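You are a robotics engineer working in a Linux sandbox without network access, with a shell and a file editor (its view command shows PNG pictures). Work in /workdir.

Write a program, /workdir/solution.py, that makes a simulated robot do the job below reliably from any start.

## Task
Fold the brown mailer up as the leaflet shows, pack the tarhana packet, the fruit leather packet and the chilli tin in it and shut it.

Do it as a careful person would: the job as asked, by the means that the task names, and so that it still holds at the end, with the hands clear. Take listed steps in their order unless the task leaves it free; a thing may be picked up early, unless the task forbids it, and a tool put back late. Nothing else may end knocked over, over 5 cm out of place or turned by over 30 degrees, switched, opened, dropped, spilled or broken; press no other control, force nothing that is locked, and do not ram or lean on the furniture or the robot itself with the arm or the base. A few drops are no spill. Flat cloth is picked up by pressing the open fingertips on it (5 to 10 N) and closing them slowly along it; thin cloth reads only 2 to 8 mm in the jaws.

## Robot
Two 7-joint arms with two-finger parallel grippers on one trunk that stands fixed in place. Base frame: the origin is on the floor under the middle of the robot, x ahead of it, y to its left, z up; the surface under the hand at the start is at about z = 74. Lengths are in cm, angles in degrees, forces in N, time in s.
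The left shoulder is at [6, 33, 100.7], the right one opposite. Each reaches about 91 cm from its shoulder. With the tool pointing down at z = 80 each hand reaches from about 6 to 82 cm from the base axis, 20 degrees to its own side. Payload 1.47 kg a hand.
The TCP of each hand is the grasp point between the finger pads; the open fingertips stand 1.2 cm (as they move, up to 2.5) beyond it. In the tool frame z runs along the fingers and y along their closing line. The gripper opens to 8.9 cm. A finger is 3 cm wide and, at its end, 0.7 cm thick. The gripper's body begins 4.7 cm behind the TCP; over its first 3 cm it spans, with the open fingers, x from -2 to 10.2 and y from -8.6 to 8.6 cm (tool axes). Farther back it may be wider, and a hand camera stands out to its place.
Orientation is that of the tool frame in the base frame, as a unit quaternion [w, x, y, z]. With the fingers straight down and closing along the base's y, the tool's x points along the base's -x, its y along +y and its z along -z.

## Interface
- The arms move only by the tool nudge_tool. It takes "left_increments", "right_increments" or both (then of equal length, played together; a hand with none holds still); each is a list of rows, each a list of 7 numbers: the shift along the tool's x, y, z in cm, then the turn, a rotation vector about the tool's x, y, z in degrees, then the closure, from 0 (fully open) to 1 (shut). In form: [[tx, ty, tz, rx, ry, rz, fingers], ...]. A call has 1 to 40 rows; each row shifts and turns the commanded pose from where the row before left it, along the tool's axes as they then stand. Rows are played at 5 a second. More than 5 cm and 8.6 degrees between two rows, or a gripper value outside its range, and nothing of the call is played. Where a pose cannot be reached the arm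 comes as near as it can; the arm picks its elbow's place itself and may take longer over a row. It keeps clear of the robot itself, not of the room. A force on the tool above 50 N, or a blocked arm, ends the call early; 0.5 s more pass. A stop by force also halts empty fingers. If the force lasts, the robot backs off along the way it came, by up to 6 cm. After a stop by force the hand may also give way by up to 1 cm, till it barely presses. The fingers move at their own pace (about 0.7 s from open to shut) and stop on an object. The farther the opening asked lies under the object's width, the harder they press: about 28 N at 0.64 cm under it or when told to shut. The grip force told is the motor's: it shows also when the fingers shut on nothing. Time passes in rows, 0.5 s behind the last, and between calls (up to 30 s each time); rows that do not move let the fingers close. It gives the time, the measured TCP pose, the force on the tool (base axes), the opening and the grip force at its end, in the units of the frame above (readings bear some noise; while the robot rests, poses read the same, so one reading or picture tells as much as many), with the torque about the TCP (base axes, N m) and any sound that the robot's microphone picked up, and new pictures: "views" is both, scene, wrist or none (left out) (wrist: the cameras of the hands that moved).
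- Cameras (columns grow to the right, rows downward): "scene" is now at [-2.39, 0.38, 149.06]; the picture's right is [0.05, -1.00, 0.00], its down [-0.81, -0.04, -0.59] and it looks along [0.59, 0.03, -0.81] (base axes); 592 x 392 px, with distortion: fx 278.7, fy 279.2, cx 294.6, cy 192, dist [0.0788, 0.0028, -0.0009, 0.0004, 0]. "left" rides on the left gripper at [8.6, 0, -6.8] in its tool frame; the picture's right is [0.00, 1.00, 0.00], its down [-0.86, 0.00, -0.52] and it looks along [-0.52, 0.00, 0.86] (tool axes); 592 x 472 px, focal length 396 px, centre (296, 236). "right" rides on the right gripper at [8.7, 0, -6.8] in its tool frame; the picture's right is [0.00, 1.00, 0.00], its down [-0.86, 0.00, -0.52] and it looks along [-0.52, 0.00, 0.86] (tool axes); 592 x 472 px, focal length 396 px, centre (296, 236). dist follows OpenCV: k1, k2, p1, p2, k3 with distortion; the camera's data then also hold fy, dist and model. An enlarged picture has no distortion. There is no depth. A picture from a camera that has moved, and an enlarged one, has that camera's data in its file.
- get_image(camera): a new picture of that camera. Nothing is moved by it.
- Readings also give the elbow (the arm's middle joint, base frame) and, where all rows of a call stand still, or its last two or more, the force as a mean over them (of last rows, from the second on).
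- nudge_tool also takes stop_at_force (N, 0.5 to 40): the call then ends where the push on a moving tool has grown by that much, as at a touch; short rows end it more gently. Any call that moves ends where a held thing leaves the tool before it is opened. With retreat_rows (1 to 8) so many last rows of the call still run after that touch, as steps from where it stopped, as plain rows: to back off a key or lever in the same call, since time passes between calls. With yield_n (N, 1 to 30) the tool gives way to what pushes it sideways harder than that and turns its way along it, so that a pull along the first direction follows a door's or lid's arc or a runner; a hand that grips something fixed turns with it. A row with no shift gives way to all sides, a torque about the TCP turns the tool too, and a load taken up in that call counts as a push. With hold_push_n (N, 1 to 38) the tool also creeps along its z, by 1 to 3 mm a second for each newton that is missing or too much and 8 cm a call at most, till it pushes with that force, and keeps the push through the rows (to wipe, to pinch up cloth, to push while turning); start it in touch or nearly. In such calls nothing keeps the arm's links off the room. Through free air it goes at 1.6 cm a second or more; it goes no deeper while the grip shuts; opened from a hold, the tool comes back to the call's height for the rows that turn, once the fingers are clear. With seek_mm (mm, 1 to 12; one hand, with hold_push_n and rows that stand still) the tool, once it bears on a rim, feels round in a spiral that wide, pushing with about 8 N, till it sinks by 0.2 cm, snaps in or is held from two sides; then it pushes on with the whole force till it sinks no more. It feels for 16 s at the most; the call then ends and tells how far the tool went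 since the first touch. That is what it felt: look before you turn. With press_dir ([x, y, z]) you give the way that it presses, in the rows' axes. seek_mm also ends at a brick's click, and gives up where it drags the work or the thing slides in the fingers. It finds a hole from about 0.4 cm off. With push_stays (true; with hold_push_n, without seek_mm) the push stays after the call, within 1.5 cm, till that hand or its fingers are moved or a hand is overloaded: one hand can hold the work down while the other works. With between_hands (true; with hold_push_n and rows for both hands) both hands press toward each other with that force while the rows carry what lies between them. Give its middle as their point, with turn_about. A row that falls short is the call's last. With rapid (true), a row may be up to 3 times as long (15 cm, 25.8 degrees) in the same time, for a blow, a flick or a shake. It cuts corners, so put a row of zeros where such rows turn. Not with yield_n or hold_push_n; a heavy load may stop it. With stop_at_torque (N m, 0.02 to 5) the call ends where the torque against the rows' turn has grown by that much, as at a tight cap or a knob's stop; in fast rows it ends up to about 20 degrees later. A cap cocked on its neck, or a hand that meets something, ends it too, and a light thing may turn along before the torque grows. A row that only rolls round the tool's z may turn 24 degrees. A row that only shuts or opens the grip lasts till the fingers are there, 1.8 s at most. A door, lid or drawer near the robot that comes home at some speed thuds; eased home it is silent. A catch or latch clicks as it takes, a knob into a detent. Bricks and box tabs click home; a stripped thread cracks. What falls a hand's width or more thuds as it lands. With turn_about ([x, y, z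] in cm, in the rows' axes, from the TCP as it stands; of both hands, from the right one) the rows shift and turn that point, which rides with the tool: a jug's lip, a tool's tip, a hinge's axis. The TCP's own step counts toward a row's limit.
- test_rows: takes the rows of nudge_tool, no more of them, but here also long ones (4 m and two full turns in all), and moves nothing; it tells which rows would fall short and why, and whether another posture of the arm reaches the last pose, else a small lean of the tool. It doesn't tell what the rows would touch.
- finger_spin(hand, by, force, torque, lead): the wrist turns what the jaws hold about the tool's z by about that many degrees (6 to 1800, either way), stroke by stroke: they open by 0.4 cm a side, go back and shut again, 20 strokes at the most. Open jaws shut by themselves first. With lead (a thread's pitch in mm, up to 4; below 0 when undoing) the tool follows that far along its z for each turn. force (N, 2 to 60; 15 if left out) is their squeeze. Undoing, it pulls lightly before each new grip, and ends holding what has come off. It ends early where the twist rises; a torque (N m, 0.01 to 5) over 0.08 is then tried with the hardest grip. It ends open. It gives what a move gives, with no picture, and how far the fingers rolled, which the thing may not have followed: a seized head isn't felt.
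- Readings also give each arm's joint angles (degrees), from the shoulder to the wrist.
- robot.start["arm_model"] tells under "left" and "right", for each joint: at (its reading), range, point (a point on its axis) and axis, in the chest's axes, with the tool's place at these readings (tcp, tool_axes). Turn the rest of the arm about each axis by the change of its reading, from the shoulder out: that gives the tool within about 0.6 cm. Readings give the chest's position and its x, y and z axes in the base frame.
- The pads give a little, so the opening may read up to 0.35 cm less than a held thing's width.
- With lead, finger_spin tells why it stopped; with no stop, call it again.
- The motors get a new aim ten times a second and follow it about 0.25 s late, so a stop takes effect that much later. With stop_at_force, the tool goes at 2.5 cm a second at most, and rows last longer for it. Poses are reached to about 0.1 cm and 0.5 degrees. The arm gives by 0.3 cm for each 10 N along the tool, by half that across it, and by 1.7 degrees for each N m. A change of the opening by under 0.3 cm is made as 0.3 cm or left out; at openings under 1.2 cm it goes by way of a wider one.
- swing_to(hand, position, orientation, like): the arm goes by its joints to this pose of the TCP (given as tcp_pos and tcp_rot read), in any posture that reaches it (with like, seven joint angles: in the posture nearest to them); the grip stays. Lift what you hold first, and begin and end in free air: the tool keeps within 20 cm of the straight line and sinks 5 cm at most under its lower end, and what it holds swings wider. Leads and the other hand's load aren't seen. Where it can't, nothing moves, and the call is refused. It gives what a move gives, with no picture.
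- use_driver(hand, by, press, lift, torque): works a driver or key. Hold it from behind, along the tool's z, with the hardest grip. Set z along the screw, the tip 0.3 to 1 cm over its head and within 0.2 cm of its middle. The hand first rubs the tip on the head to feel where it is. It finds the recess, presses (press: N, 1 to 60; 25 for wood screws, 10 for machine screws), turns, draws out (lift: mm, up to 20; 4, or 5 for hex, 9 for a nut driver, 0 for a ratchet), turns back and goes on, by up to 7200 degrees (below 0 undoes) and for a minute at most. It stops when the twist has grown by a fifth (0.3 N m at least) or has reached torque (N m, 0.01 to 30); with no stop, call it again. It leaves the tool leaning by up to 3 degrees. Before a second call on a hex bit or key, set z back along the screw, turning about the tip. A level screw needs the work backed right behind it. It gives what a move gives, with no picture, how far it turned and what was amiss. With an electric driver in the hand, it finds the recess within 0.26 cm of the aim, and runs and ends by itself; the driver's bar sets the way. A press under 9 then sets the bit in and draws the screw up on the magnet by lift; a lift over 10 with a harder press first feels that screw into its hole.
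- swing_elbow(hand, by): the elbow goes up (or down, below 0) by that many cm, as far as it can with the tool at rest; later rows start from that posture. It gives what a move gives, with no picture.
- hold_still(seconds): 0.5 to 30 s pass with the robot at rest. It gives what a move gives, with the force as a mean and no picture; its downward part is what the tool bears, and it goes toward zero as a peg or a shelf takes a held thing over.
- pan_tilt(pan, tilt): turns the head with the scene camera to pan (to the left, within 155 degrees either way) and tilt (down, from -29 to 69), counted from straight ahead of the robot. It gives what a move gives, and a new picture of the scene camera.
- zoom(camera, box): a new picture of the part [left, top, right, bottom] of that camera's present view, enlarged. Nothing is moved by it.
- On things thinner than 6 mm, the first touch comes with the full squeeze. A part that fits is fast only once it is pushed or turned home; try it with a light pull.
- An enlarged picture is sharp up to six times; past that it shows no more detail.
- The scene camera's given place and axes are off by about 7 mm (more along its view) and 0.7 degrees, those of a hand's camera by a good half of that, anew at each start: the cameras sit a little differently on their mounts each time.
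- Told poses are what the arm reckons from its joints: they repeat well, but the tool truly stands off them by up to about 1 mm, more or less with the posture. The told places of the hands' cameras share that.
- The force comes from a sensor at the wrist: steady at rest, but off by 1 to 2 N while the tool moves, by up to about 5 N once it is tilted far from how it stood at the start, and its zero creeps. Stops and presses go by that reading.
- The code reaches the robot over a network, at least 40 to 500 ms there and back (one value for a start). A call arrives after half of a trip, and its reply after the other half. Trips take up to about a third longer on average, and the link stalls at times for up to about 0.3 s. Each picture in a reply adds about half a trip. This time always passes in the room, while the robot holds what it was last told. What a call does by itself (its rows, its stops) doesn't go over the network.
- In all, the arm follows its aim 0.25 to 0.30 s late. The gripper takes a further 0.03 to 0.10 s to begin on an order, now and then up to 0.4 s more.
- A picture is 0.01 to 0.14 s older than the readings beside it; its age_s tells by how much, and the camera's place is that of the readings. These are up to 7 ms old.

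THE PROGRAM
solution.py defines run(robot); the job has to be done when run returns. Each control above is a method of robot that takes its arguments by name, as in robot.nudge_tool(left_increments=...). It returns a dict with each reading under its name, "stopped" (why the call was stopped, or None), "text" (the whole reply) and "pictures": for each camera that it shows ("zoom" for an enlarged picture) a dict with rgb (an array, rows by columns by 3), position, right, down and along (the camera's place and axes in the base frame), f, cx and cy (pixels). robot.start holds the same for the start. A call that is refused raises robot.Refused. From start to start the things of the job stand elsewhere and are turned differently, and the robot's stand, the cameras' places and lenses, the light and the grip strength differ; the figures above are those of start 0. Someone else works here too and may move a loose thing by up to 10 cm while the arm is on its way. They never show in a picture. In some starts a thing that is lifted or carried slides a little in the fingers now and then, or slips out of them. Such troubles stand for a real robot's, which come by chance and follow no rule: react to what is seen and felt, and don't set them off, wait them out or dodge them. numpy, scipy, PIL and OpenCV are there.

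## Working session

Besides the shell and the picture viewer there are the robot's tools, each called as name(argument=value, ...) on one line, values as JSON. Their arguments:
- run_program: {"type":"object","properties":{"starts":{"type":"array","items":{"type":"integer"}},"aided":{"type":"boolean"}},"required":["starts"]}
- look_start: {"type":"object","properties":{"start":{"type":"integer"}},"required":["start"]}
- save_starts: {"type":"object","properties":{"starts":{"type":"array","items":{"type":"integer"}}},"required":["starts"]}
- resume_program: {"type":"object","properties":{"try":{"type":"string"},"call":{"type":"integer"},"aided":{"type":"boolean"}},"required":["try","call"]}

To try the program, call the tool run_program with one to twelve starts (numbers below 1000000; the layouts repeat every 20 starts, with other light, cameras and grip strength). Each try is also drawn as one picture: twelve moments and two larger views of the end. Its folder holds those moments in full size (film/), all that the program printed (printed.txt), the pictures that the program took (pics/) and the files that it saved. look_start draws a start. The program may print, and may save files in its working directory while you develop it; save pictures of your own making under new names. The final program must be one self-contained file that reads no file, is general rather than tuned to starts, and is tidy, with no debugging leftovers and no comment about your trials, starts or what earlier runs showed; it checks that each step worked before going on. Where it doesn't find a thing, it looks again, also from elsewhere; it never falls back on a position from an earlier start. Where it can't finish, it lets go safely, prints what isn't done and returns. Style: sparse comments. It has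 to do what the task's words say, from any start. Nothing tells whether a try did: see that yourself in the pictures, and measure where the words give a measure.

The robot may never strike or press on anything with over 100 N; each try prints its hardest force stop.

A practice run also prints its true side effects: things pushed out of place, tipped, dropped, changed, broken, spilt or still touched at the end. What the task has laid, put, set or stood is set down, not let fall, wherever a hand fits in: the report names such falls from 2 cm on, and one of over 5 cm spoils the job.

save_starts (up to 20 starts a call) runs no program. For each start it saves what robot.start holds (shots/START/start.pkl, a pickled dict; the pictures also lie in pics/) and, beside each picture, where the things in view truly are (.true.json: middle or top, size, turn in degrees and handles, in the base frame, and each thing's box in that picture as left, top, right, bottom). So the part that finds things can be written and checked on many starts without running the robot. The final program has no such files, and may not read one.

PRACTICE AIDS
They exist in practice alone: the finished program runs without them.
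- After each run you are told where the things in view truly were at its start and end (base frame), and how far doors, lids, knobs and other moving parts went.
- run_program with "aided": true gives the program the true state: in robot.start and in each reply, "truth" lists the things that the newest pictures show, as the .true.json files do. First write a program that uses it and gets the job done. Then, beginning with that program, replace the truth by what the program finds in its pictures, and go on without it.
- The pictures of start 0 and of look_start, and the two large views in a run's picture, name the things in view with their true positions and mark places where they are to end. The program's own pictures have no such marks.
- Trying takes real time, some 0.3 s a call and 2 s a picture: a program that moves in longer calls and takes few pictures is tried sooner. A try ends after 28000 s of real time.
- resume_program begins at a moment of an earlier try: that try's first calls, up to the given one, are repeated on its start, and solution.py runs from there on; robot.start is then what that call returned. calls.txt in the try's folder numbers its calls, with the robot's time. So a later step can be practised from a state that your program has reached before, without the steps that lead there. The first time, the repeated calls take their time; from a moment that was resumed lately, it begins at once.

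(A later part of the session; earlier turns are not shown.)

```bash
cd /workdir && wc -l src/*.py && cat build.py && cat dev/shim.py
```

```text
  126 src/a_geo.py
  240 src/b_see.py
  168 src/c_arms.py
  226 src/d_bench.py
  147 src/e_open.py
  214 src/f_fold.py
  138 src/g_shut.py
 1259 total
"""build.py [first last] [RUN]  -> dev solution.py"""
import sys,glob,pickle,zlib,py_compile,os
a=sys.argv[1:]+[None]*3; first,last,run=a[0] or 'survey',a[1] or 'close_lid',a[2]
src=''.join(open(f).read() for f in sorted(glob.glob('/workdir/src/[a-g]_*.py')))
n,st=0,None
if run:
    d=glob.glob('/workdir/runs/'+run+'*')[0]; n,st=pickle.load(open(d+'/states.pkl','rb'))[first]; print(os.path.basename(d),'call',n)
src+='\nimport zlib\nFIRST,LAST,CALL0,LOUD=%r,%r,%d,%r\nSTATE=%s\n'%(first,last,n,os.environ.get('LOUD',last).split(),'zlib.decompress(%r)'%zlib.compress(st) if st else None)+open('/workdir/dev/shim.py').read()
open('/workdir/solution.py','w').write(src); py_compile.compile('/workdir/solution.py',doraise=True)


import pickle, traceback
np.set_printoptions(precision=1, suppress=True, linewidth=200)
NAMES = {'front wall': 'front', 'back wall': 'back', 'lid': 'lid', 'tuck flap': 'flap'}
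for h_ in SIDE:
    NAMES.update({h_ + ' front ear': h_ + ' front ear', h_ + ' back ear': h_ + ' back ear', h_ + ' outer wall': h_ + ' outer',
                  h_ + ' wall top': h_ + ' top', h_ + ' inner wall': h_ + ' inner', h_ + ' lid wing': h_ + ' wing'})
def short(n): return {'front': 'F', 'back': 'B', 'lid': 'lid', 'flap': 'flap'}.get(n) or ''.join(w[0] for w in n.split())
class Spy:
    def __init__(s, robot):
        s.r, s.start, s.n, s.T, s.fresh, s.pics, s.job, s.log = robot, robot.start, CALL0, {}, [], [], None, open('log.txt', 'w')
        s.clock = robot.start.get('clock', 0)
    def say(s, *a, loud=False):
        t = '[%d %.0fs] ' % (s.n, s.clock) + ' '.join(map(str, a)); print(t, file=s.log, flush=True)
        if loud: print(t)
    def __getattr__(s, name):
        def call(**kw):
            s.n += 1
            try: r = getattr(s.r, name)(**kw)
            except Exception as e: s.say('REFUSED', name, str(e)[:200], loud=True); raise
            s.clock = r.get('clock', s.clock)
            if r.get('truth'):
                s.fresh = [t['name'] for t in r['truth']]; s.T.update({t['name']: t for t in r['truth']})
            for k, p in r.get('pictures', {}).items():
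                s.pics.append(dict(n=s.n, cam=k, pic=p, truth=r.get('truth'), pose=s.job.pose, angles=dict(s.job.angles), mounts=dict(s.job.mounts), stage=s.stage))
            fn = '/'.join(f.name for f in traceback.extract_stack()[-6:-1] if f.name not in ('move', 'play', 'shift', 'run', 'w', '<module>'))
            if r.get('heard'): s.say('heard', r['heard'], fn)
            if r.get('stopped') and 'as much as was asked' not in r['stopped']: s.say('STOP', fn, r['stopped'][:150], loud=True)
            for l in r.get('text', '').split('\n'):
                if l and l.split(':')[0] not in r and not l.startswith(('truth', 'pic', 'stopped')): s.say('LINE', fn, l[:200], loud=True)
            if name == 'nudge_tool':
                for h in SIDE:
                    if h + '_increments' in kw:
                        e = vec(*r[h + '_tcp_pos']) - s.job.arms.aim[h][0]; F = vec(*r[h + '_ft_force']); j = r[h + '_joint angles']
                        odd = not r['stopped'] and np.linalg.norm(e) > .35 + np.linalg.norm(F) / 18
                        s.say('   ', fn, h[0], 'e', e, 'F', F, 'o', r[h + '_opening'], r[h + '_gripper_force'], np.round(j).astype(int), 'OFF' if odd else '', loud=odd)
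            return r
        return call
    def truth(s, all=False):
        m = s.T.get('brown mailer'); j = s.job
        if not m or j.pose is None: return 'pose %s' % j.pose + ' ' + ' '.join('%s=%.0f' % (short(k), a) for k, a in j.angles.items() if k in ('front', 'back', 'lid', 'flap'))
        o = 'pose %s err %s' % (j.pose, wrap(j.pose - vec(*m['centre'][:2], m['yaw'])))
        for n, k in NAMES.items():
            t = s.T.get('brown mailer ' + n)
            if t and 'brown mailer ' + n in s.fresh and abs(t['now'] - j.angles.get(k, 0)) > (-1 if all and abs(t['now']) > 1 else 2.5): o += ' %s=%.0f/%.0f' % (short(k), t['now'], j.angles.get(k, 0))
        return o
def watch(name):
    f = getattr(Packer, name)
    def w(self, *a, **k):
        r = f(self, *a, **k); spy = self.robot
        if name == 'locate': spy.say('locate', spy.truth(True))
        elif name == 'pick':
            t = spy.T.get(a[0].name); spy.say('pick', a[0].name, r, self.items[a[0]], t and (t['centre'], t['yaw']))
        else: spy.say(name, [getattr(x, 'name', x) for x in a if not isinstance(x, np.ndarray)], r)
        return r
    setattr(Packer, name, w)
for n_ in ('locate', 'pick', 'stroke', 'pull', 'seek', 'calibrate', 'roll_in'): watch(n_)
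def run(robot):
    spy = Spy(robot); job = spy.job = Packer(spy); states = {}; spy.stage = 'start'
    if STATE:
        st = pickle.loads(STATE); job.mounts.update(st.pop('mounts')); job.items = {i: st['items'][i.name] for i in ITEMS if i.name in st['items']}; del st['items']
        job.arms.gap = st.pop('gap'); job.__dict__.update(st); job.view('scene')
    try:
        for stage in STAGES[STAGES.index(FIRST):STAGES.index(LAST) + 1]:
            states[stage] = (spy.n, pickle.dumps(dict(pose=job.pose, angles=job.angles, mounts=job.mounts, edge=job.edge, room=None if job.room is None else job.room.astype('f2'), gap=job.arms.gap, items={i.name: v for i, v in job.items.items()})))
            spy.stage = stage; getattr(job, stage)(); spy.say('==', stage, spy.truth(), loud=stage in LOUD)
    except Exception as e:
        spy.say('FAILED', stage, repr(e), '/'.join('%s:%d' % (f.name, f.lineno) for f in traceback.extract_tb(e.__traceback__)[1:]), spy.truth(), loud=True)
    pickle.dump(states, open('states.pkl', 'wb')); pickle.dump(spy.pics, open('pics.pkl', 'wb'))
```

```bash
cd /workdir && cat src/a_geo.py src/b_see.py
```

```text
"""Folds the roll-end mailer, packs it and shuts it."""
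import cv2
import numpy as np
from scipy.optimize import least_squares
from scipy.spatial.transform import Rotation

TABLE = 74.0
CARD = 0.3
SIDE = {'left': -1, 'right': 1}
OTHER = {'left': 'right', 'right': 'left'}
X, Y, UP = np.eye(3)


class Stuck(Exception):
    pass


def vec(*values):
    return np.array(values, float)


def unit(v):
    return np.asarray(v, float) / np.linalg.norm(v)


def wrap(angle, period=360):
    return (angle + period / 2) % period - period / 2


def bearing(v):
    return np.degrees(np.arctan2(v[1], v[0]))


def rot(axis, angle):
    return cv2.Rodrigues(unit(axis) * np.radians(angle))[0]


def turn_between(R, S):
    return np.degrees(Rotation.from_matrix(R.T @ S).as_rotvec())


def orient(z, x):
    z = unit(z)
    x = unit(x - z * (x @ z))
    return np.column_stack([x, np.cross(z, x), z])


def lean(angle, way, camera):
    """Fingers down, their tips leading by `angle` along the level direction `way`."""
    a = np.radians(angle)
    return orient(np.sin(a) * unit(way) - np.cos(a) * UP, camera)


def placed(pose):
    return rot(UP, pose[2]), vec(pose[0], pose[1], TABLE)


# The mailer's own frame: u to its right, v toward the lid, w up; a pose is (x, y, direction of u).
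def whole(half):
    return half + [(-u, v) for u, v in half[::-1]]


def blank_panels():
    """name: (parent, middle of the hinge, way out from it, length, half width, outline)"""
    ear = [(9, 6.35), (14.75, 6.35), (14.75, 9.95), (12.3, 11.25), (9, 11.5)]
    panels = {
        'base': (None, (0, 0), (0, 1), 6.15, 9.32, whole([(9.32, -6.15), (9.32, 6.15)])),
        'front': ('base', (0, -6.15), (0, -1), 5.47, 9.0, whole([(0, -10.5), (1.1, -11.62), (9, -11.62), (9, -6.15)])),
        'back': ('base', (0, 6.15), (0, 1), 5.47, 9.0, whole([(9, 6.15), (9, 11.64)])),
        'lid': ('back', (0, 11.64), (0, 1), 11.97, 8.19, whole([(8.19, 11.64), (8.19, 23.61)])),
        'flap': ('lid', (0, 23.61), (0, 1), 4.8, 8.0,
                 whole([(7.7, 23.61), (7.7, 26.45), (7.43, 27.45), (6.7, 28.18), (5.7, 28.45)])),
    }
    sided = {
        'front ear': ('front', (9, -8.95), 5.7, 2.6, [(u, -v) for u, v in ear]),
        'back ear': ('back', (9, 8.95), 5.7, 2.6, ear),
        'outer': ('base', (9.32, 0), 5.51, 6.1, [(9.32, -6.2), (14.83, -6.2), (14.83, 6.2), (9.32, 6.2)]),
        'top': ('outer', (14.83, 0), .69, 6.0, [(14.83, -6), (15.52, -6), (15.52, 6), (14.83, 6)]),
        'inner': ('top', (15.52, 0), 5.43, 5.85,
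                  [(15.52, -6), (20.95, -5.7), (20.95, -4.35), (21.2, -4.3), (21.2, -2), (20.95, -1.95),
                   (20.95, 1.95), (21.2, 2), (21.2, 4.3), (20.95, 4.35), (20.95, 5.7), (15.52, 6)]),
        'wing': ('lid', (8.19, 17.6), 4.6, 5.7,
                 [(8.19, 11.7), (10, 12.7), (11, 14), (12.85, 16.9), (12.85, 21.5), (8.19, 23.1)]),
    }
    for hand, s in SIDE.items():
        for name, (parent, (u, v), length, half, outline) in sided.items():
            parent = hand + ' ' + parent if parent in sided else parent
            panels[hand + ' ' + name] = (parent, (s * u, v), (s, 0), length, half, [(s * a, b) for a, b in outline])
    return panels


PANELS = blank_panels()


def folded(angles):
    """Rotation and shift that take each panel from the flat blank to its folded place."""
    moves = {None: (np.eye(3), np.zeros(3))}
    for name, (parent, at, way, *_) in PANELS.items():
        R, t = moves[parent]
        if angles.get(name):
            p = vec(*at, CARD / 2)
            S = rot((way[1], -way[0], 0), angles[name])
            R, t = R @ S, R @ (p - S @ p) + t
        moves[name] = R, t
    return moves


def panel(name, angles):
    """Middle of the hinge, way out from it, way along it, normal of the inner face."""
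    R, t = folded(angles)[name]
    at, way = PANELS[name][1:3]
    return R @ vec(*at, CARD / 2) + t, R @ vec(*way, 0), R @ vec(abs(way[1]), abs(way[0]), 0), R @ UP


def rim(outline, spacing=.5):
    """Points round a flat outline, with their outward normals."""
    a = np.array(outline, float)
    b = np.roll(a, -1, 0)
    sign = np.sign((a[:, 0] * b[:, 1] - a[:, 1] * b[:, 0]).sum())
    points, normals = [], []
    for p, q in zip(a, b):
        n = int(np.linalg.norm(q - p) / spacing)
        for f in (np.arange(n) + .5) / max(n, 1):
            points.append([*(p + f * (q - p)), 0])
            normals.append(sign * unit([q[1] - p[1], p[0] - q[0], 0]))
    return np.array(points), np.array(normals)


# Colours are log(R/G), log(B/G), counted from the table's, which takes out each camera's cast.
BROWN = vec(.40, -.42)


class View:
    """One picture, with the running estimate of how its camera sits on its mount."""

    def __init__(self, picture, camera, mounts):
        self.data, self.camera, self.mounts = picture, camera, mounts
        rgb = cv2.GaussianBlur(picture['rgb'].astype(np.float32), (0, 0), .8) + 2
        self.size = rgb.shape[:2]
        colour = np.log(rgb[..., [0, 2]] / rgb[..., 1:2])
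        lit = (rgb[..., 1] > 35) & (rgb.max(2) < 252)
        blue = (colour[..., 1] - colour[..., 0])[lit]
        near = abs(blue - np.percentile(blue, 97)) < .15
        self.colour = colour - np.median(colour[lit][near], 0)
        self.light = np.log(rgb[..., 1] / np.median(rgb[..., 1][lit][near]))
        self.table = self.like((0, 0)) < .13
        self.brown = self.like(BROWN) < .13

    def like(self, colour):
        return np.linalg.norm(self.colour - colour, axis=2)

    def frame(self, mount=None):
        mount = self.mounts[self.camera] if mount is None else mount
        R = np.column_stack([self.data[k] for k in ('right', 'down', 'along')])
        return self.data['position'] + R @ mount[:3], R @ cv2.Rodrigues(np.radians(mount[3:]))[0]

    def pixel(self, points, mount=None):
        eye, R = self.frame(mount)
        d = (points - eye) @ R
        z = np.maximum(d[..., 2], 1)
        x, y, c = d[..., 0] / z, d[..., 1] / z, self.data
        if c.get('dist') is not None:
            k1, k2, p1, p2, k3 = c['dist']
            r = x * x + y * y
            x, y = x * k + 2 * p1 * x * y + p2 * (r + 2 * x * x), y * k + p1 * (r + 2 * y * y) + 2 * p2 * x * y
        return np.stack([c['cx'] + c['f'] * x, c['cy'] + c.get('fy', c['f']) * y], -1)

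    def sample(self, image, pixels, outside=0):
        xy = pixels.astype(np.float32)
        return cv2.remap(image.astype(np.float32), xy[..., 0], xy[..., 1], cv2.INTER_LINEAR,
                         borderValue=(outside,) * 3)

    def scale(self, point):
        eye, R = self.frame()
        return self.data['f'] / ((point - eye) @ R[:, 2])

    def cover(self, faces):
        mask = np.zeros(self.size, np.uint8)
        for face in faces:
            cv2.fillPoly(mask, [np.clip(self.pixel(face) * 16, -1e6, 1e6).astype(np.int32)], 1, shift=4)
        return mask

    def plan(self, image, height=0):
        """The image as it lies on the map of the table."""
        return self.sample(image, self.pixel(MAP + UP * height))


CELL = .5
MAP = np.dstack(np.meshgrid(np.arange(10, 125, CELL), np.arange(-90, 90, CELL), [TABLE], indexing='ij'))


def cell(points):
    index = np.rint((np.asarray(points)[..., :2] - MAP[0, 0, :2]) / CELL).astype(int)
    return np.clip(index[..., 0], 0, MAP.shape[0] - 1), np.clip(index[..., 1], 0, MAP.shape[1] - 1)


class Mailer:
    """Shape of the mailer; its state is the pose, then the angles of the folds named in `free`."""
    contrast, extent = np.linalg.norm(BROWN), 80
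    rims = {name: rim(p[5]) for name, p in PANELS.items()}

    def __init__(self, angles=None, free=()):
        self.angles, self.free = dict(angles or {}), list(free)

    def moves(self, state):
        M, c = placed(state)
        moves = folded({**self.angles, **dict(zip(self.free, state[3:]))})
        return {name: (M @ moves[name][0], M @ moves[name][1] + c) for name in PANELS}

    def faces(self, state):
        return [np.array([(u, v, w) for u, v in PANELS[name][5]]) @ R.T + t
                for name, (R, t) in self.moves(state).items() for w in (0, CARD)]

    def edges(self, state, eye):
        """Points that may lie on the silhouette, with their tangents and outward ways."""
        out = []
        for name, (R, t) in self.moves(state).items():
            points, way = self.rims[name][0] @ R.T + t, self.rims[name][1] @ R.T
            sight = eye - points
            lift = CARD / 2 * (1 - np.sign((sight * way).sum(1)) * np.sign(sight @ R[:, 2]))
            out.append((points + lift[:, None] * R[:, 2], np.cross(way, R[:, 2]), way))
        return [np.vstack(part) for part in zip(*out)]

    def owns(self, colour):
        return np.linalg.norm(colour - BROWN, axis=-1) < .17

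    def evidence(self, view):
        return view.brown * 1. - view.table


class Item:
    """A packet or tin standing on the table; `hue` bounds the colour that tells it from the others."""
    contrast, extent = .3, 32

    def __init__(self, name, size, hue, least):
        self.name, (self.length, self.width, self.height), self.hue, self.least = name, size, hue, least
        self.round = self.length == self.width
        a = np.linspace(0, 2 * np.pi, 24, endpoint=False)
        shape = np.c_[np.cos(a), np.sin(a)] if self.round else vec((1, -1), (1, 1), (-1, 1), (-1, -1))
        self.outline = np.c_[shape * size[:2] / 2, np.zeros(len(shape))]
        self.rim = rim(self.outline[:, :2], .3)

    def faces(self, state):
        M, c = placed(state)
        foot = self.outline @ M.T + c
        top = foot + UP * self.height
        return [foot, top] + [np.array([foot[k - 1], foot[k], top[k], top[k - 1]]) for k in range(len(foot))]

    def edges(self, state, eye):
        M, c = placed(state)
        points, way = self.rim[0] @ M.T + c, self.rim[1] @ M.T
        return points + (((eye - points) * way).sum(1) < 0)[:, None] * UP * self.height, np.cross(way, UP), way

    def owns(self, colour):
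        return np.linalg.norm(colour, axis=-1) > .17

    def tint(self, colour):
        return (colour[..., 0] > self.hue[0]) & (colour[..., 1] > self.hue[1]) & (colour[..., 1] < self.hue[2])

    def evidence(self, view):
        others = np.any([item.tint(view.colour) for item in ITEMS if item is not self], 0)
        return np.select([self.tint(view.colour), view.table, others | view.brown], [2., -1., 0.], .6)


LEATHER = Item('fruit leather packet', (9.5, 4., 2.), (.38, -.04, 1), .2)
TIN = Item('chilli tin', (5.2, 5.2, 3.), (.5, -.36, -.05), .02)
TARHANA = Item('tarhana packet', (9.5, 5.2, 2.8), (.53, -2, -.38), .2)
ITEMS = (LEATHER, TIN, TARHANA)


def find_edges(view, body, state, reach):
    """Where the body's silhouette truly meets the table in this view, within `reach` cm of its model."""
    points, along, out = body.edges(state, view.frame()[0])
    at = view.pixel(points)
    normal = (view.pixel(points + .05 * along) - at)[:, ::-1] * (1, -1)
    normal /= np.linalg.norm(normal, axis=1, keepdims=True) + 1e-9
    normal *= np.sign(((view.pixel(points + .05 * out) - at) * normal).sum(1))[:, None]
    scale = view.scale(points.mean(0))
    band = int(np.clip(.3 * scale, 3, 6))
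    beyond = at[:, None] + normal[:, None] * vec(2.5, band + 2)[:, None]
    index = np.flatnonzero(view.sample(view.cover(body.faces(state)), beyond, 1).max(1) < .1)
    if not len(index):
        return index, at[:0], at[:0], scale, 0
    at, normal, n = at[index], normal[index], int(reach * scale) + 2
    steps = np.arange(-n - band, n + band + 1.)
    colour = view.sample(view.colour, at[:, None] + normal[:, None] * steps[:, None], 9)
    apart = np.linalg.norm(colour, axis=2)
    level = np.minimum(apart / body.contrast, 1)

    def runs(values, start):
        return np.mean([values[:, band + k:band + k + 2 * n + 1] for k in range(start, start + band - 1)], 0)

    valid = (runs(apart, 2) < .14) & (runs(body.owns(colour), -band) > .6)
    fall = (runs(level, 1 - band) - runs(level, 1)) * valid
    best = np.argmax(fall - .15 * abs(steps[band:-band]) / n, 1)
    rows = np.arange(len(index))
    window = level[rows[:, None], best[:, None] + np.arange(2 * band + 1)]
    high, low = window[:, :2].mean(1), window[:, -2:].mean(1)
    share = (window - low[:, None]) / np.maximum(high - low, .1)[:, None]
    offset = best - n - band - .5 + share.sum(1)
    good = fall[rows, best] > .4
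    return index[good], (at + normal * offset[:, None])[good], normal[good], scale, len(index)


def fit(body, state, views, spread, reaches=(1.5, .7, .35), calibrate=False):
    """Fits the state (and the cameras' mounts) to the silhouette; also gives the share of it that was found."""
    start, size, mounts = np.array(state, float), len(state), views[0].mounts
    cameras = sorted({view.camera for view in views}) if calibrate else []
    x = np.concatenate([start] + [mounts[c] for c in cameras])
    prior = np.r_[start, np.zeros(6 * len(cameras))]
    sigma = np.concatenate([spread] + [np.repeat([.7, .7] if c == 'scene' else [.4, .4], 3) for c in cameras])

    def mount(x, camera):
        return x[size + 6 * cameras.index(camera):][:6] if calibrate else None

    def misses(x):
        return np.concatenate([
            ((view.pixel(body.edges(x[:size], view.frame()[0])[0][index], mount(x, view.camera)) - at)
             * normal).sum(1) / scale for view, (index, at, normal, scale, _) in zip(views, found)])

    for reach in reaches:
        found = [find_edges(view, body, x[:size], reach) for view in views]
        if sum(len(f[0]) for f in found) < 8:
            return start, 0.
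        soft = reach / 5

        def residuals(x):
            d = misses(x) / soft
            return np.r_[np.sign(d) * np.sqrt(np.log1p(d * d)) * .4, (x - prior) / sigma]

        x = x + least_squares(lambda d: residuals(x + d - 1), np.ones(len(x)), diff_step=1e-3, max_nfev=12).x - 1
        for camera in cameras:
            mounts[camera] = mount(x, camera)
    return x[:size], (abs(misses(x)) < .15 + 1 / found[0][3]).sum() / sum(f[4] for f in found)


def search(view, body, state, turns, within=None):
    """Slides the body's shadow over the map, at each of these turns, to where it matches best."""
    seen = view.plan(body.evidence(view))
    eye, faces, best = view.frame()[0], body.faces(state), None
    centre, half = vec(*state[:2], TABLE), body.extent
    allowed = np.ones(seen.shape, bool) if within is None else within
    for turn in turns:
        mask = np.zeros((2 * half + 1,) * 2, np.uint8)
        for face in faces:
            p = (face - centre) @ rot(UP, turn).T + centre
            p = eye + (p - eye) * ((eye[2] - TABLE) / (eye[2] - p[:, 2:]))
            cv2.fillPoly(mask, [np.rint((p - centre)[:, 1::-1] / CELL + half).astype(np.int32)], 1)
        pattern = 2. * mask - cv2.dilate(mask, np.ones((5, 5)))
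        score = cv2.filter2D(seen, -1, pattern.astype(np.float32), borderType=cv2.BORDER_CONSTANT)
        at = np.unravel_index(np.where(allowed, score, -np.inf).argmax(), score.shape)
        if best is None or score[at] > best[0]:
            best = score[at], MAP[at][:2], turn
    return np.r_[best[1], wrap(state[2] + best[2]), state[3:]]


def find_item(view, item, near, within):
    """Pose of the item in this view, or None."""
    state = vec(*near[:2], 0)
    for _ in range(2):
        state = search(view, item, state, [0] if item.round else range(0, 180, 10), within)
    state, share = fit(item, state, [view], [2, 2, 15], (1.2, .6, .4))
    inside = view.cover(item.faces(state)) > 0
    if share > .4 and item.tint(view.colour[inside]).mean() > item.least and view.table[inside].mean() < .25:
        return state
```

```bash
cd /workdir && cat src/c_arms.py src/d_bench.py
```

```text
WIDE = 8.9


def tip_depth(gap):
    """How far the fingertips stand beyond the TCP at this opening."""
    return np.sqrt(5.5 ** 2 - (gap / 2 - .89) ** 2) - 3


def shoulder(hand):
    return vec(6, -33 * SIDE[hand], TABLE)


def wait(rows):
    return [(None, None, None)] * rows


def grip(gap, rows=4):
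    return [(None, None, gap)] + wait(rows)


class Arms:
    """Moves the hands through way points (TCP, tool axes, opening); None keeps a part as it is."""

    def __init__(self, robot):
        self.robot, self.read, self.clicks = robot, dict(robot.start), 0
        self.gap = {hand: min(self.opening(hand), WIDE) for hand in SIDE}
        self.sync()

    def note(self, reply):
        self.read.update(reply)
        self.clicks += str(reply.get('heard')).count('click')
        return reply

    def pose(self, hand):
        w, x, y, z = self.read[hand + '_tcp_rot']
        return vec(*self.read[hand + '_tcp_pos']), Rotation.from_quat([x, y, z, w]).as_matrix()

    def opening(self, hand):
        return self.read[hand + '_opening']

    def force(self, hand):
        return vec(*self.read[hand + '_ft_force'])

    def joints(self, hand):
        return vec(*self.read[hand + '_joint angles'])

    def sync(self):
        self.aim = {hand: self.pose(hand) for hand in SIDE}

    def steps(self, hand, way, step, turn):
        (p, R), gap, out = self.aim[hand], self.gap[hand], []
        for point in way:
            q, S, g = (old if new is None else new for old, new in zip((p, R, gap), point))
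            r = turn_between(R, S)
            n = max(1, int(np.ceil(max(np.linalg.norm(q - p) / step, np.linalg.norm(r) / turn) - 1e-6)))
            out += [(p + (q - p) * f, R @ cv2.Rodrigues(np.radians(r * f))[0], gap + (g - gap) * f)
                    for f in np.arange(1, n + 1) / n]
            p, R, gap = q, S, g
        return out

    def play(self, ways, step=3., turn=8., **options):
        """Runs the ways of one or both hands; gives the reason if the robot stopped."""
        paths = {hand: self.steps(hand, way, step, turn) for hand, way in ways.items()}
        count = max(map(len, paths.values()))
        for first in range(0, count, 40):
            rows = {}
            for hand, path in paths.items():
                rows[hand + '_increments'] = []
                for k in range(first, min(first + 40, count)):
                    (p, R), (q, S, gap) = self.aim[hand], path[min(k, len(path) - 1)]
                    closure = np.clip(1 - gap / WIDE, 0, 1)
                    rows[hand + '_increments'].append([*map(float, (*(R.T @ (q - p)), *turn_between(R, S), closure))])
                    self.aim[hand], self.gap[hand] = (q, S), gap
            reply = self.note(self.robot.nudge_tool(**rows, **options))
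            if reply['stopped']:
                self.sync()
                return reply['stopped']

    def move(self, hand, *way, **options):
        stopped = self.play({hand: way}, **options)
        if stopped and 'stop_at_force' not in options:
            raise Stuck('the %s hand stopped: %s' % (hand, stopped))
        return stopped

    def shift(self, hand, by, rows=0, **options):
        return self.move(hand, (self.aim[hand][0] + by, None, None), *wait(rows), **options)

    def rest(self, seconds):
        self.note(self.robot.hold_still(seconds=seconds))

    def chain(self, hand, angles):
        model, R, t = self.robot.start['arm_model'][hand], np.eye(3), vec(*self.robot.start['chest position'])
        points, axes = [], []
        for angle, at, point, axis in zip(angles, model['at'], np.array(model['point']), np.array(model['axis'])):
            points.append(R @ point + t)
            axes.append(R @ axis)
            S = rot(axis, angle - at)
            R, t = R @ S, R @ (point - S @ point) + t
        return R @ model['tcp'] + t, R @ np.array(model['tool_axes']).T, np.array(points), np.array(axes)

    def posture(self, hand, p, R, rolls=(-120, 0, 120)):
        """Joint angles, with the elbow up and clear of their limits, that reach this pose; else None."""
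        low, high = np.array(self.robot.start['arm_model'][hand]['range'], float).T
        high[3] -= 6
        best = None
        for twist in (0, 60, -60):
            for roll in rolls:
                q = vec(30, 10, 0, 115, twist, 60, roll)
                for _ in range(40):
                    t, S, points, axes = self.chain(hand, q)
                    error = np.r_[(p - t) / 20, cv2.Rodrigues(R @ S.T)[0].ravel()]
                    if abs(error).max() < 2e-3:
                        cost = 3 * (q[6] / 175) ** 4 + (q[4] / 120) ** 2 + (q[5] < 0)
                        best = (cost, q) if best is None or cost < best[0] else best
                        break
                    J = np.vstack([np.cross(axes, t - points).T / 20, axes.T])
                    J[:, 2] = 0
                    d = J.T @ np.linalg.solve(J @ J.T + 1e-3 * np.eye(6), error)
                    q = np.clip(q + np.degrees(d) * min(1, .5 / (abs(d).max() + 1e-9)), low + 2, high - 2)
            if best and best[0] < .7:
                break

    def swing(self, hand, p, R, angles=None):
        angles = self.posture(hand, p, R) if angles is None else angles
        x, y, z, w = map(float, Rotation.from_matrix(R).as_quat())
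        like = {} if angles is None else {'like': [float(a) for a in angles]}
        reply = self.note(self.robot.swing_to(hand=hand, position=[float(c) for c in p], orientation=[w, x, y, z], **like))
        self.sync()
        if reply['stopped']:
            raise Stuck('the %s hand stopped: %s' % (hand, reply['stopped']))

    def rise(self, hand, height):
        p = self.aim[hand][0]
        if p[2] < TABLE + height - .5:
            self.move(hand, (vec(p[0], p[1], TABLE + height), None, None), step=4.5)

    def ready(self, hand, point, via):
        """Takes up the posture for a way point at `via`, well above the work, and goes there."""
        p, R, gap = point
        here = self.aim[hand][0]
        self.move(hand, (.6 * vec(here[0], here[1], max(here[2], via[2] - 6)) + .4 * via, None, gap),
                  (via, None, gap), step=4.5)
        goal = self.posture(hand, p, R)
        if goal is None:
            raise Stuck('the %s hand cannot reach the work' % hand)
        self.swing(hand, via, R, self.posture(hand, via, R, [goal[6]]))
        self.move(hand, point, step=4.5)

    def travel(self, hand, p, R, gap=None):
        """A straight move that rolls the hand the way round that its last joint allows."""
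        goal = self.posture(hand, p, R)
        if goal is None:
            raise Stuck('the %s hand cannot reach the work' % hand)
        p0, R0 = self.aim[hand]
        wanted = (goal[6] - self.joints(hand)[6]) * SIDE[hand]
        roll = wanted + wrap(bearing(R0.T @ R[:, 0]) - wanted)
        rest = np.radians(turn_between(R0 @ rot(UP, roll), R))
        self.move(hand, *[(p0 + (p - p0) * f, R0 @ rot(UP, roll * f) @ cv2.Rodrigues(rest * f)[0], gap)
                          for f in np.arange(1, 7) / 6], step=4.5, turn=8.4)

    def touch(self, hand, point, force=2.5, above=1., below=.6):
        """Comes down on a way point until something is felt; tells whether it was."""
        p, R, gap = point
        self.move(hand, (p + UP * above, R, gap))
        return bool(self.move(hand, (p - UP * below, R, gap), step=.3, stop_at_force=force))


def finger_points(gap):
    """Points on both fingers, from the middle of their tips, in tool axes."""
    points = []
    for h in np.r_[0, .09, np.arange(.3, 6.5, .1)]:
        x, y = np.interp(h, [0, .09, .3], [1.25, 1.46, 1.55]), np.interp(h, [0, .9, 6.5], [.45, 1.3, 4.4])
        section = [(a, b) for a in np.linspace(-x, x, 9) for b in (0, y)]
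        section += [(a, b) for a in (-x, x) for b in np.linspace(0, y, 5)[1:-1]]
        points += [(a, s * (gap / 2 + b), -h) for a, b in section for s in (-1, 1)]
    return np.array(points)


def bear(name, angles, R, out, along=0., gap=0., key=(0, 0, 0), clear=0., finger=0, length=None):
    """Where the tips' middle goes for the fingers to touch a panel's outer face, with the tool point `key`
    lying `out` from the hinge and `along` it. `finger` (+1, -1) counts only that one."""
    hinge, e, side, normal = panel(name, angles)
    points = finger_points(gap)
    points = (points[points[:, 1] * finger >= 0] - key) @ R.T
    over = (out + points @ e < (length or PANELS[name][3])) & (abs(along + points @ side) < PANELS[name][4])
    depth = (points[over] @ normal).max() + CARD / 2 + clear
    return hinge + out * e + along * side - depth * normal - R @ key


class Bench:
    """What is known of the table, the mailer and the items, and the ways to look again."""

    def __init__(self, robot):
        self.robot, self.arms = robot, Arms(robot)
        self.mounts = {camera: np.zeros(6) for camera in ('scene', 'left', 'right')}
        self.pose, self.angles, self.items = None, {}, {}
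        self.scene = self.edge = self.room = None

    def at(self, *point):
        M, c = placed(self.pose)
        return c + M @ vec(*point)

    def way(self, *by):
        return rot(UP, self.pose[2]) @ vec(*by)

    def tip(self, point, R, gap=0., key=(0, 0, 0)):
        """Way point for the tips' middle (plus `key`, in tool axes), given in the mailer's frame."""
        S = rot(UP, self.pose[2]) @ R
        return self.at(*point) - S @ (UP * tip_depth(gap) + key), S, gap

    def post(self, hand):
        return vec(np.clip(self.pose[0] - 3, 40, 52), self.pose[1] - 24 * SIDE[hand], TABLE + 26)

    def ready(self, hand, point):
        self.arms.ready(hand, point, self.post(hand))

    def retire(self, *hands):
        for hand in hands:
            here, post = self.arms.aim[hand][0], self.post(hand)
            self.arms.move(hand, (.6 * vec(*here[:2], max(here[2], post[2] - 6)) + .4 * post, None, None),
                           (post, None, None), step=4.5)

    def hold(self, hand, point, depth):
        """Presses the work down. A later swing or force stop of either hand takes the push away."""
        if not self.arms.touch(hand, point):
            raise Stuck('found nothing to hold down')
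        self.arms.shift(hand, -depth * UP, 2)

    def stand_aside(self):
        for hand, s in SIDE.items():
            self.arms.rise(hand, 26)
            self.arms.swing(hand, vec(28, -52 * s, TABLE + 28), lean(0, X, X))

    def view(self, camera):
        view = View(self.robot.get_image(camera=camera)['pictures'][camera], camera, self.mounts)
        if camera == 'scene':
            self.scene = view
        return view

    def close_up(self, points):
        pixels = self.scene.pixel(points)
        middle, (height, width) = (pixels.min(0) + pixels.max(0)) / 2, self.scene.size
        half = vec(width, height) / 2 * np.clip(((np.ptp(pixels, axis=0) + 16) / (width, height)).max(), .17, 1)
        middle = np.clip(middle, half, vec(width, height) - half)
        box = [int(c) for c in (*(middle - half), *(middle + half))]
        return View(self.robot.zoom(camera='scene', box=box)['pictures']['zoom'], 'scene', self.mounts)

    def glances(self):
        """Views of the whole table: first as the head stands, then with it turned, then from the hands."""
        yield self.view('scene')
        self.stand_aside()
        for pan in (0, 25, -25, 0):
            self.robot.pan_tilt(pan=pan, tilt=52)
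            yield self.view('scene')
        for hand, s in SIDE.items():
            for y in (45, 20):
                self.arms.swing(hand, vec(45, -y * s, TABLE + 32), lean(10, X, -X + .5 * s * Y))
                yield self.view(hand)
            self.stand_aside()

    def locate(self, *free):
        """Finds the mailer, and measures the angles of the folds named."""
        body = Mailer(self.angles, free)
        start = np.r_[(55, 0, 0) if self.pose is None else self.pose, [self.angles.get(name, 0) for name in free]]
        spread = [2, 2, 5] + [15] * len(free)

        def refine(state):
            return fit(body, state, [self.close_up(np.vstack(body.faces(state)))], spread, (2.5, 1.2, .6, .35))

        state, share = (start, 0) if self.pose is None else refine(start)
        views = self.glances()
        while share < .55:
            view = next(views, None)
            if view is None:
                raise Stuck('cannot find the mailer')
            state = search(view, body, start, range(-180, 180, 5))
            state, share = refine(search(view, body, state, range(-4, 5, 2)))
        self.pose = state[:3]
        self.angles.update(zip(free, state[3:]))

    def calibrate(self):
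        """Fits the flat blank in the head's view and in two of each hand, which tells how the cameras sit."""
        body, middle = Mailer(), self.at(0, 5.5, 0)
        views = [self.close_up(np.vstack(body.faces(self.pose)))]
        for hand, s in SIDE.items():
            for camera, off in ((-X + .3 * s * Y, vec(-12, -5 * s, 0)), (-s * Y, vec(-2, -15 * s, 0))):
                p = middle + off - shoulder(hand)
                p = shoulder(hand) + p * min(1, 62 / np.linalg.norm(p)) + 24 * UP
                self.arms.swing(hand, p, lean(0, X, camera))
                self.arms.rest(.5)
                views.append(self.view(hand))
            self.arms.swing(hand, vec(28, -52 * s, TABLE + 28), lean(0, X, X))
        pose, share = fit(body, self.pose, views, [5, 5, 10], (4, 2, 1, .5, .3), calibrate=True)
        if share > .5:
            self.pose = pose
        return share > .5

    def on_table(self):
        return (MAP[..., 0] > self.edge) & (MAP[..., 0] < self.edge + 60) & (abs(MAP[..., 1]) < 70)

    def seek(self, item):
        for view in self.glances():
            state = find_item(view, item, (55, 0), self.on_table())
            if state is not None:
                self.items[item] = state
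                return
        raise Stuck('cannot find the ' + item.name)

    def survey(self):
        self.stand_aside()
        self.robot.pan_tilt(pan=0, tilt=52)
        for _ in range(3):
            self.locate()
            if self.calibrate():
                break
        else:
            raise Stuck('the cameras do not agree on the blank')
        view = self.view('scene')
        top = view.plan(view.table) > .5
        self.edge = MAP[np.argmax(top[:, abs(MAP[0, :, 1]) < 50].mean(1) > .3), 0, 0] + 1
        for item in ITEMS:
            self.seek(item)
        loose = view.cover(Mailer().faces(self.pose) + [f for item in ITEMS for f in item.faces(self.items[item])])
        free = (top | (view.plan(cv2.dilate(loose, np.ones((7, 7)))) > .5) | (MAP[..., 0] < self.edge + 2))
        free = cv2.morphologyEx(free.astype(np.uint8), cv2.MORPH_CLOSE, np.ones((7, 7)))
        self.room = cv2.distanceTransform(free, cv2.DIST_L2, 5) * CELL

    # Picking up and setting down

    def grasps(self, item, hand, leans):
        """Tool axes that take the item across its width, the most upright and easiest first."""
        x, y, yaw = self.items[item]
        reach = vec(x, y, TABLE) - shoulder(hand)
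        if item.round:
            yaw = bearing(reach)
        options = []
        for turn in (0, 180):
            upright = lean(0, X, rot(UP, yaw + turn) @ X)
            for pitch, tilt in leans:
                R = upright @ rot(Y, pitch) @ rot(X, tilt)
                if R[:, 2] @ reach > -1e-6:
                    options.append((pitch + 2.5 * abs(tilt) + abs(wrap(yaw + turn - bearing(reach))) / 200, R))
        return [R for _, R in sorted(options, key=lambda option: option[0])]

    def pick(self, item, tips, leans=((0, 0),)):
        """Takes the item with the fingertips `tips` above the table, looking again on the way; gives the hand."""
        arms, squeeze = self.arms, item.width - .25
        for _ in range(8):
            state = self.items[item]
            hand = 'left' if state[1] > 0 else 'right'
            for R in self.grasps(item, hand, leans):
                lowest = tips + 1.3 * abs(R[2, 0]) + squeeze / 2 * abs(R[2, 1])
                p = vec(*state[:2], TABLE + lowest) - R[:, 2] * tip_depth(squeeze)
                hover = p - 9 * R[:, 2]
                if all(arms.posture(hand, q, R) is not None for q in (p + R[:, 2], hover)):
                    break
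            else:
                return None
            if np.linalg.norm(arms.aim[hand][0] - hover) > 14 or R[:, 0] @ arms.aim[hand][1][:, 0] < .5:
                arms.rise(hand, 22)
                via = hover + 12 * UP - 8 * unit(hover - shoulder(hand))
                arms.swing(hand, via, R, arms.posture(hand, via, R, [arms.posture(hand, p, R)[6]]))
            arms.move(hand, (hover, R, WIDE), *wait(1), step=4.5)
            near = np.linalg.norm(MAP[..., :2] - state[:2], axis=2) < 18
            seen = find_item(self.view(hand), item, state, near)
            if seen is None:
                self.seek(item)
                continue
            self.items[item] = seen
            turn = 0 if item.round else wrap(seen[2] - state[2], 180)
            if np.linalg.norm(seen[:2] - state[:2]) > 1.5 or abs(turn) > 12:
                continue
            T = rot(UP, turn)
            p, R = vec(*seen[:2], 0) + T @ (p - vec(*state[:2], 0)), T @ R
            arms.move(hand, (p - 4.5 * R[:, 2], R, item.width + 2.4))
            if not arms.move(hand, (p, R, None), step=.5, stop_at_force=5):
                arms.move(hand, *grip(item.width + .5, 1), *grip(squeeze, 3))
                if arms.read[hand + '_gripper_force'] > 2 and abs(arms.opening(hand) - item.width) < .5:
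                    return hand
            arms.move(hand, *grip(item.width + 2.4, 3), (hover, None, None))
        raise Stuck('cannot get hold of the ' + item.name)

    def holds(self, hand):
        return self.arms.read[hand + '_gripper_force'] > 2

    def set_down(self, hand, item, p, margin):
        """Lowers the held item until it stands, the TCP near p, and lets go."""
        self.arms.move(hand, (p - .4 * UP, None, None), step=.4, stop_at_force=3)
        kept = self.holds(hand)
        self.arms.move(hand, *grip(item.width + margin, 3))
        return kept
```

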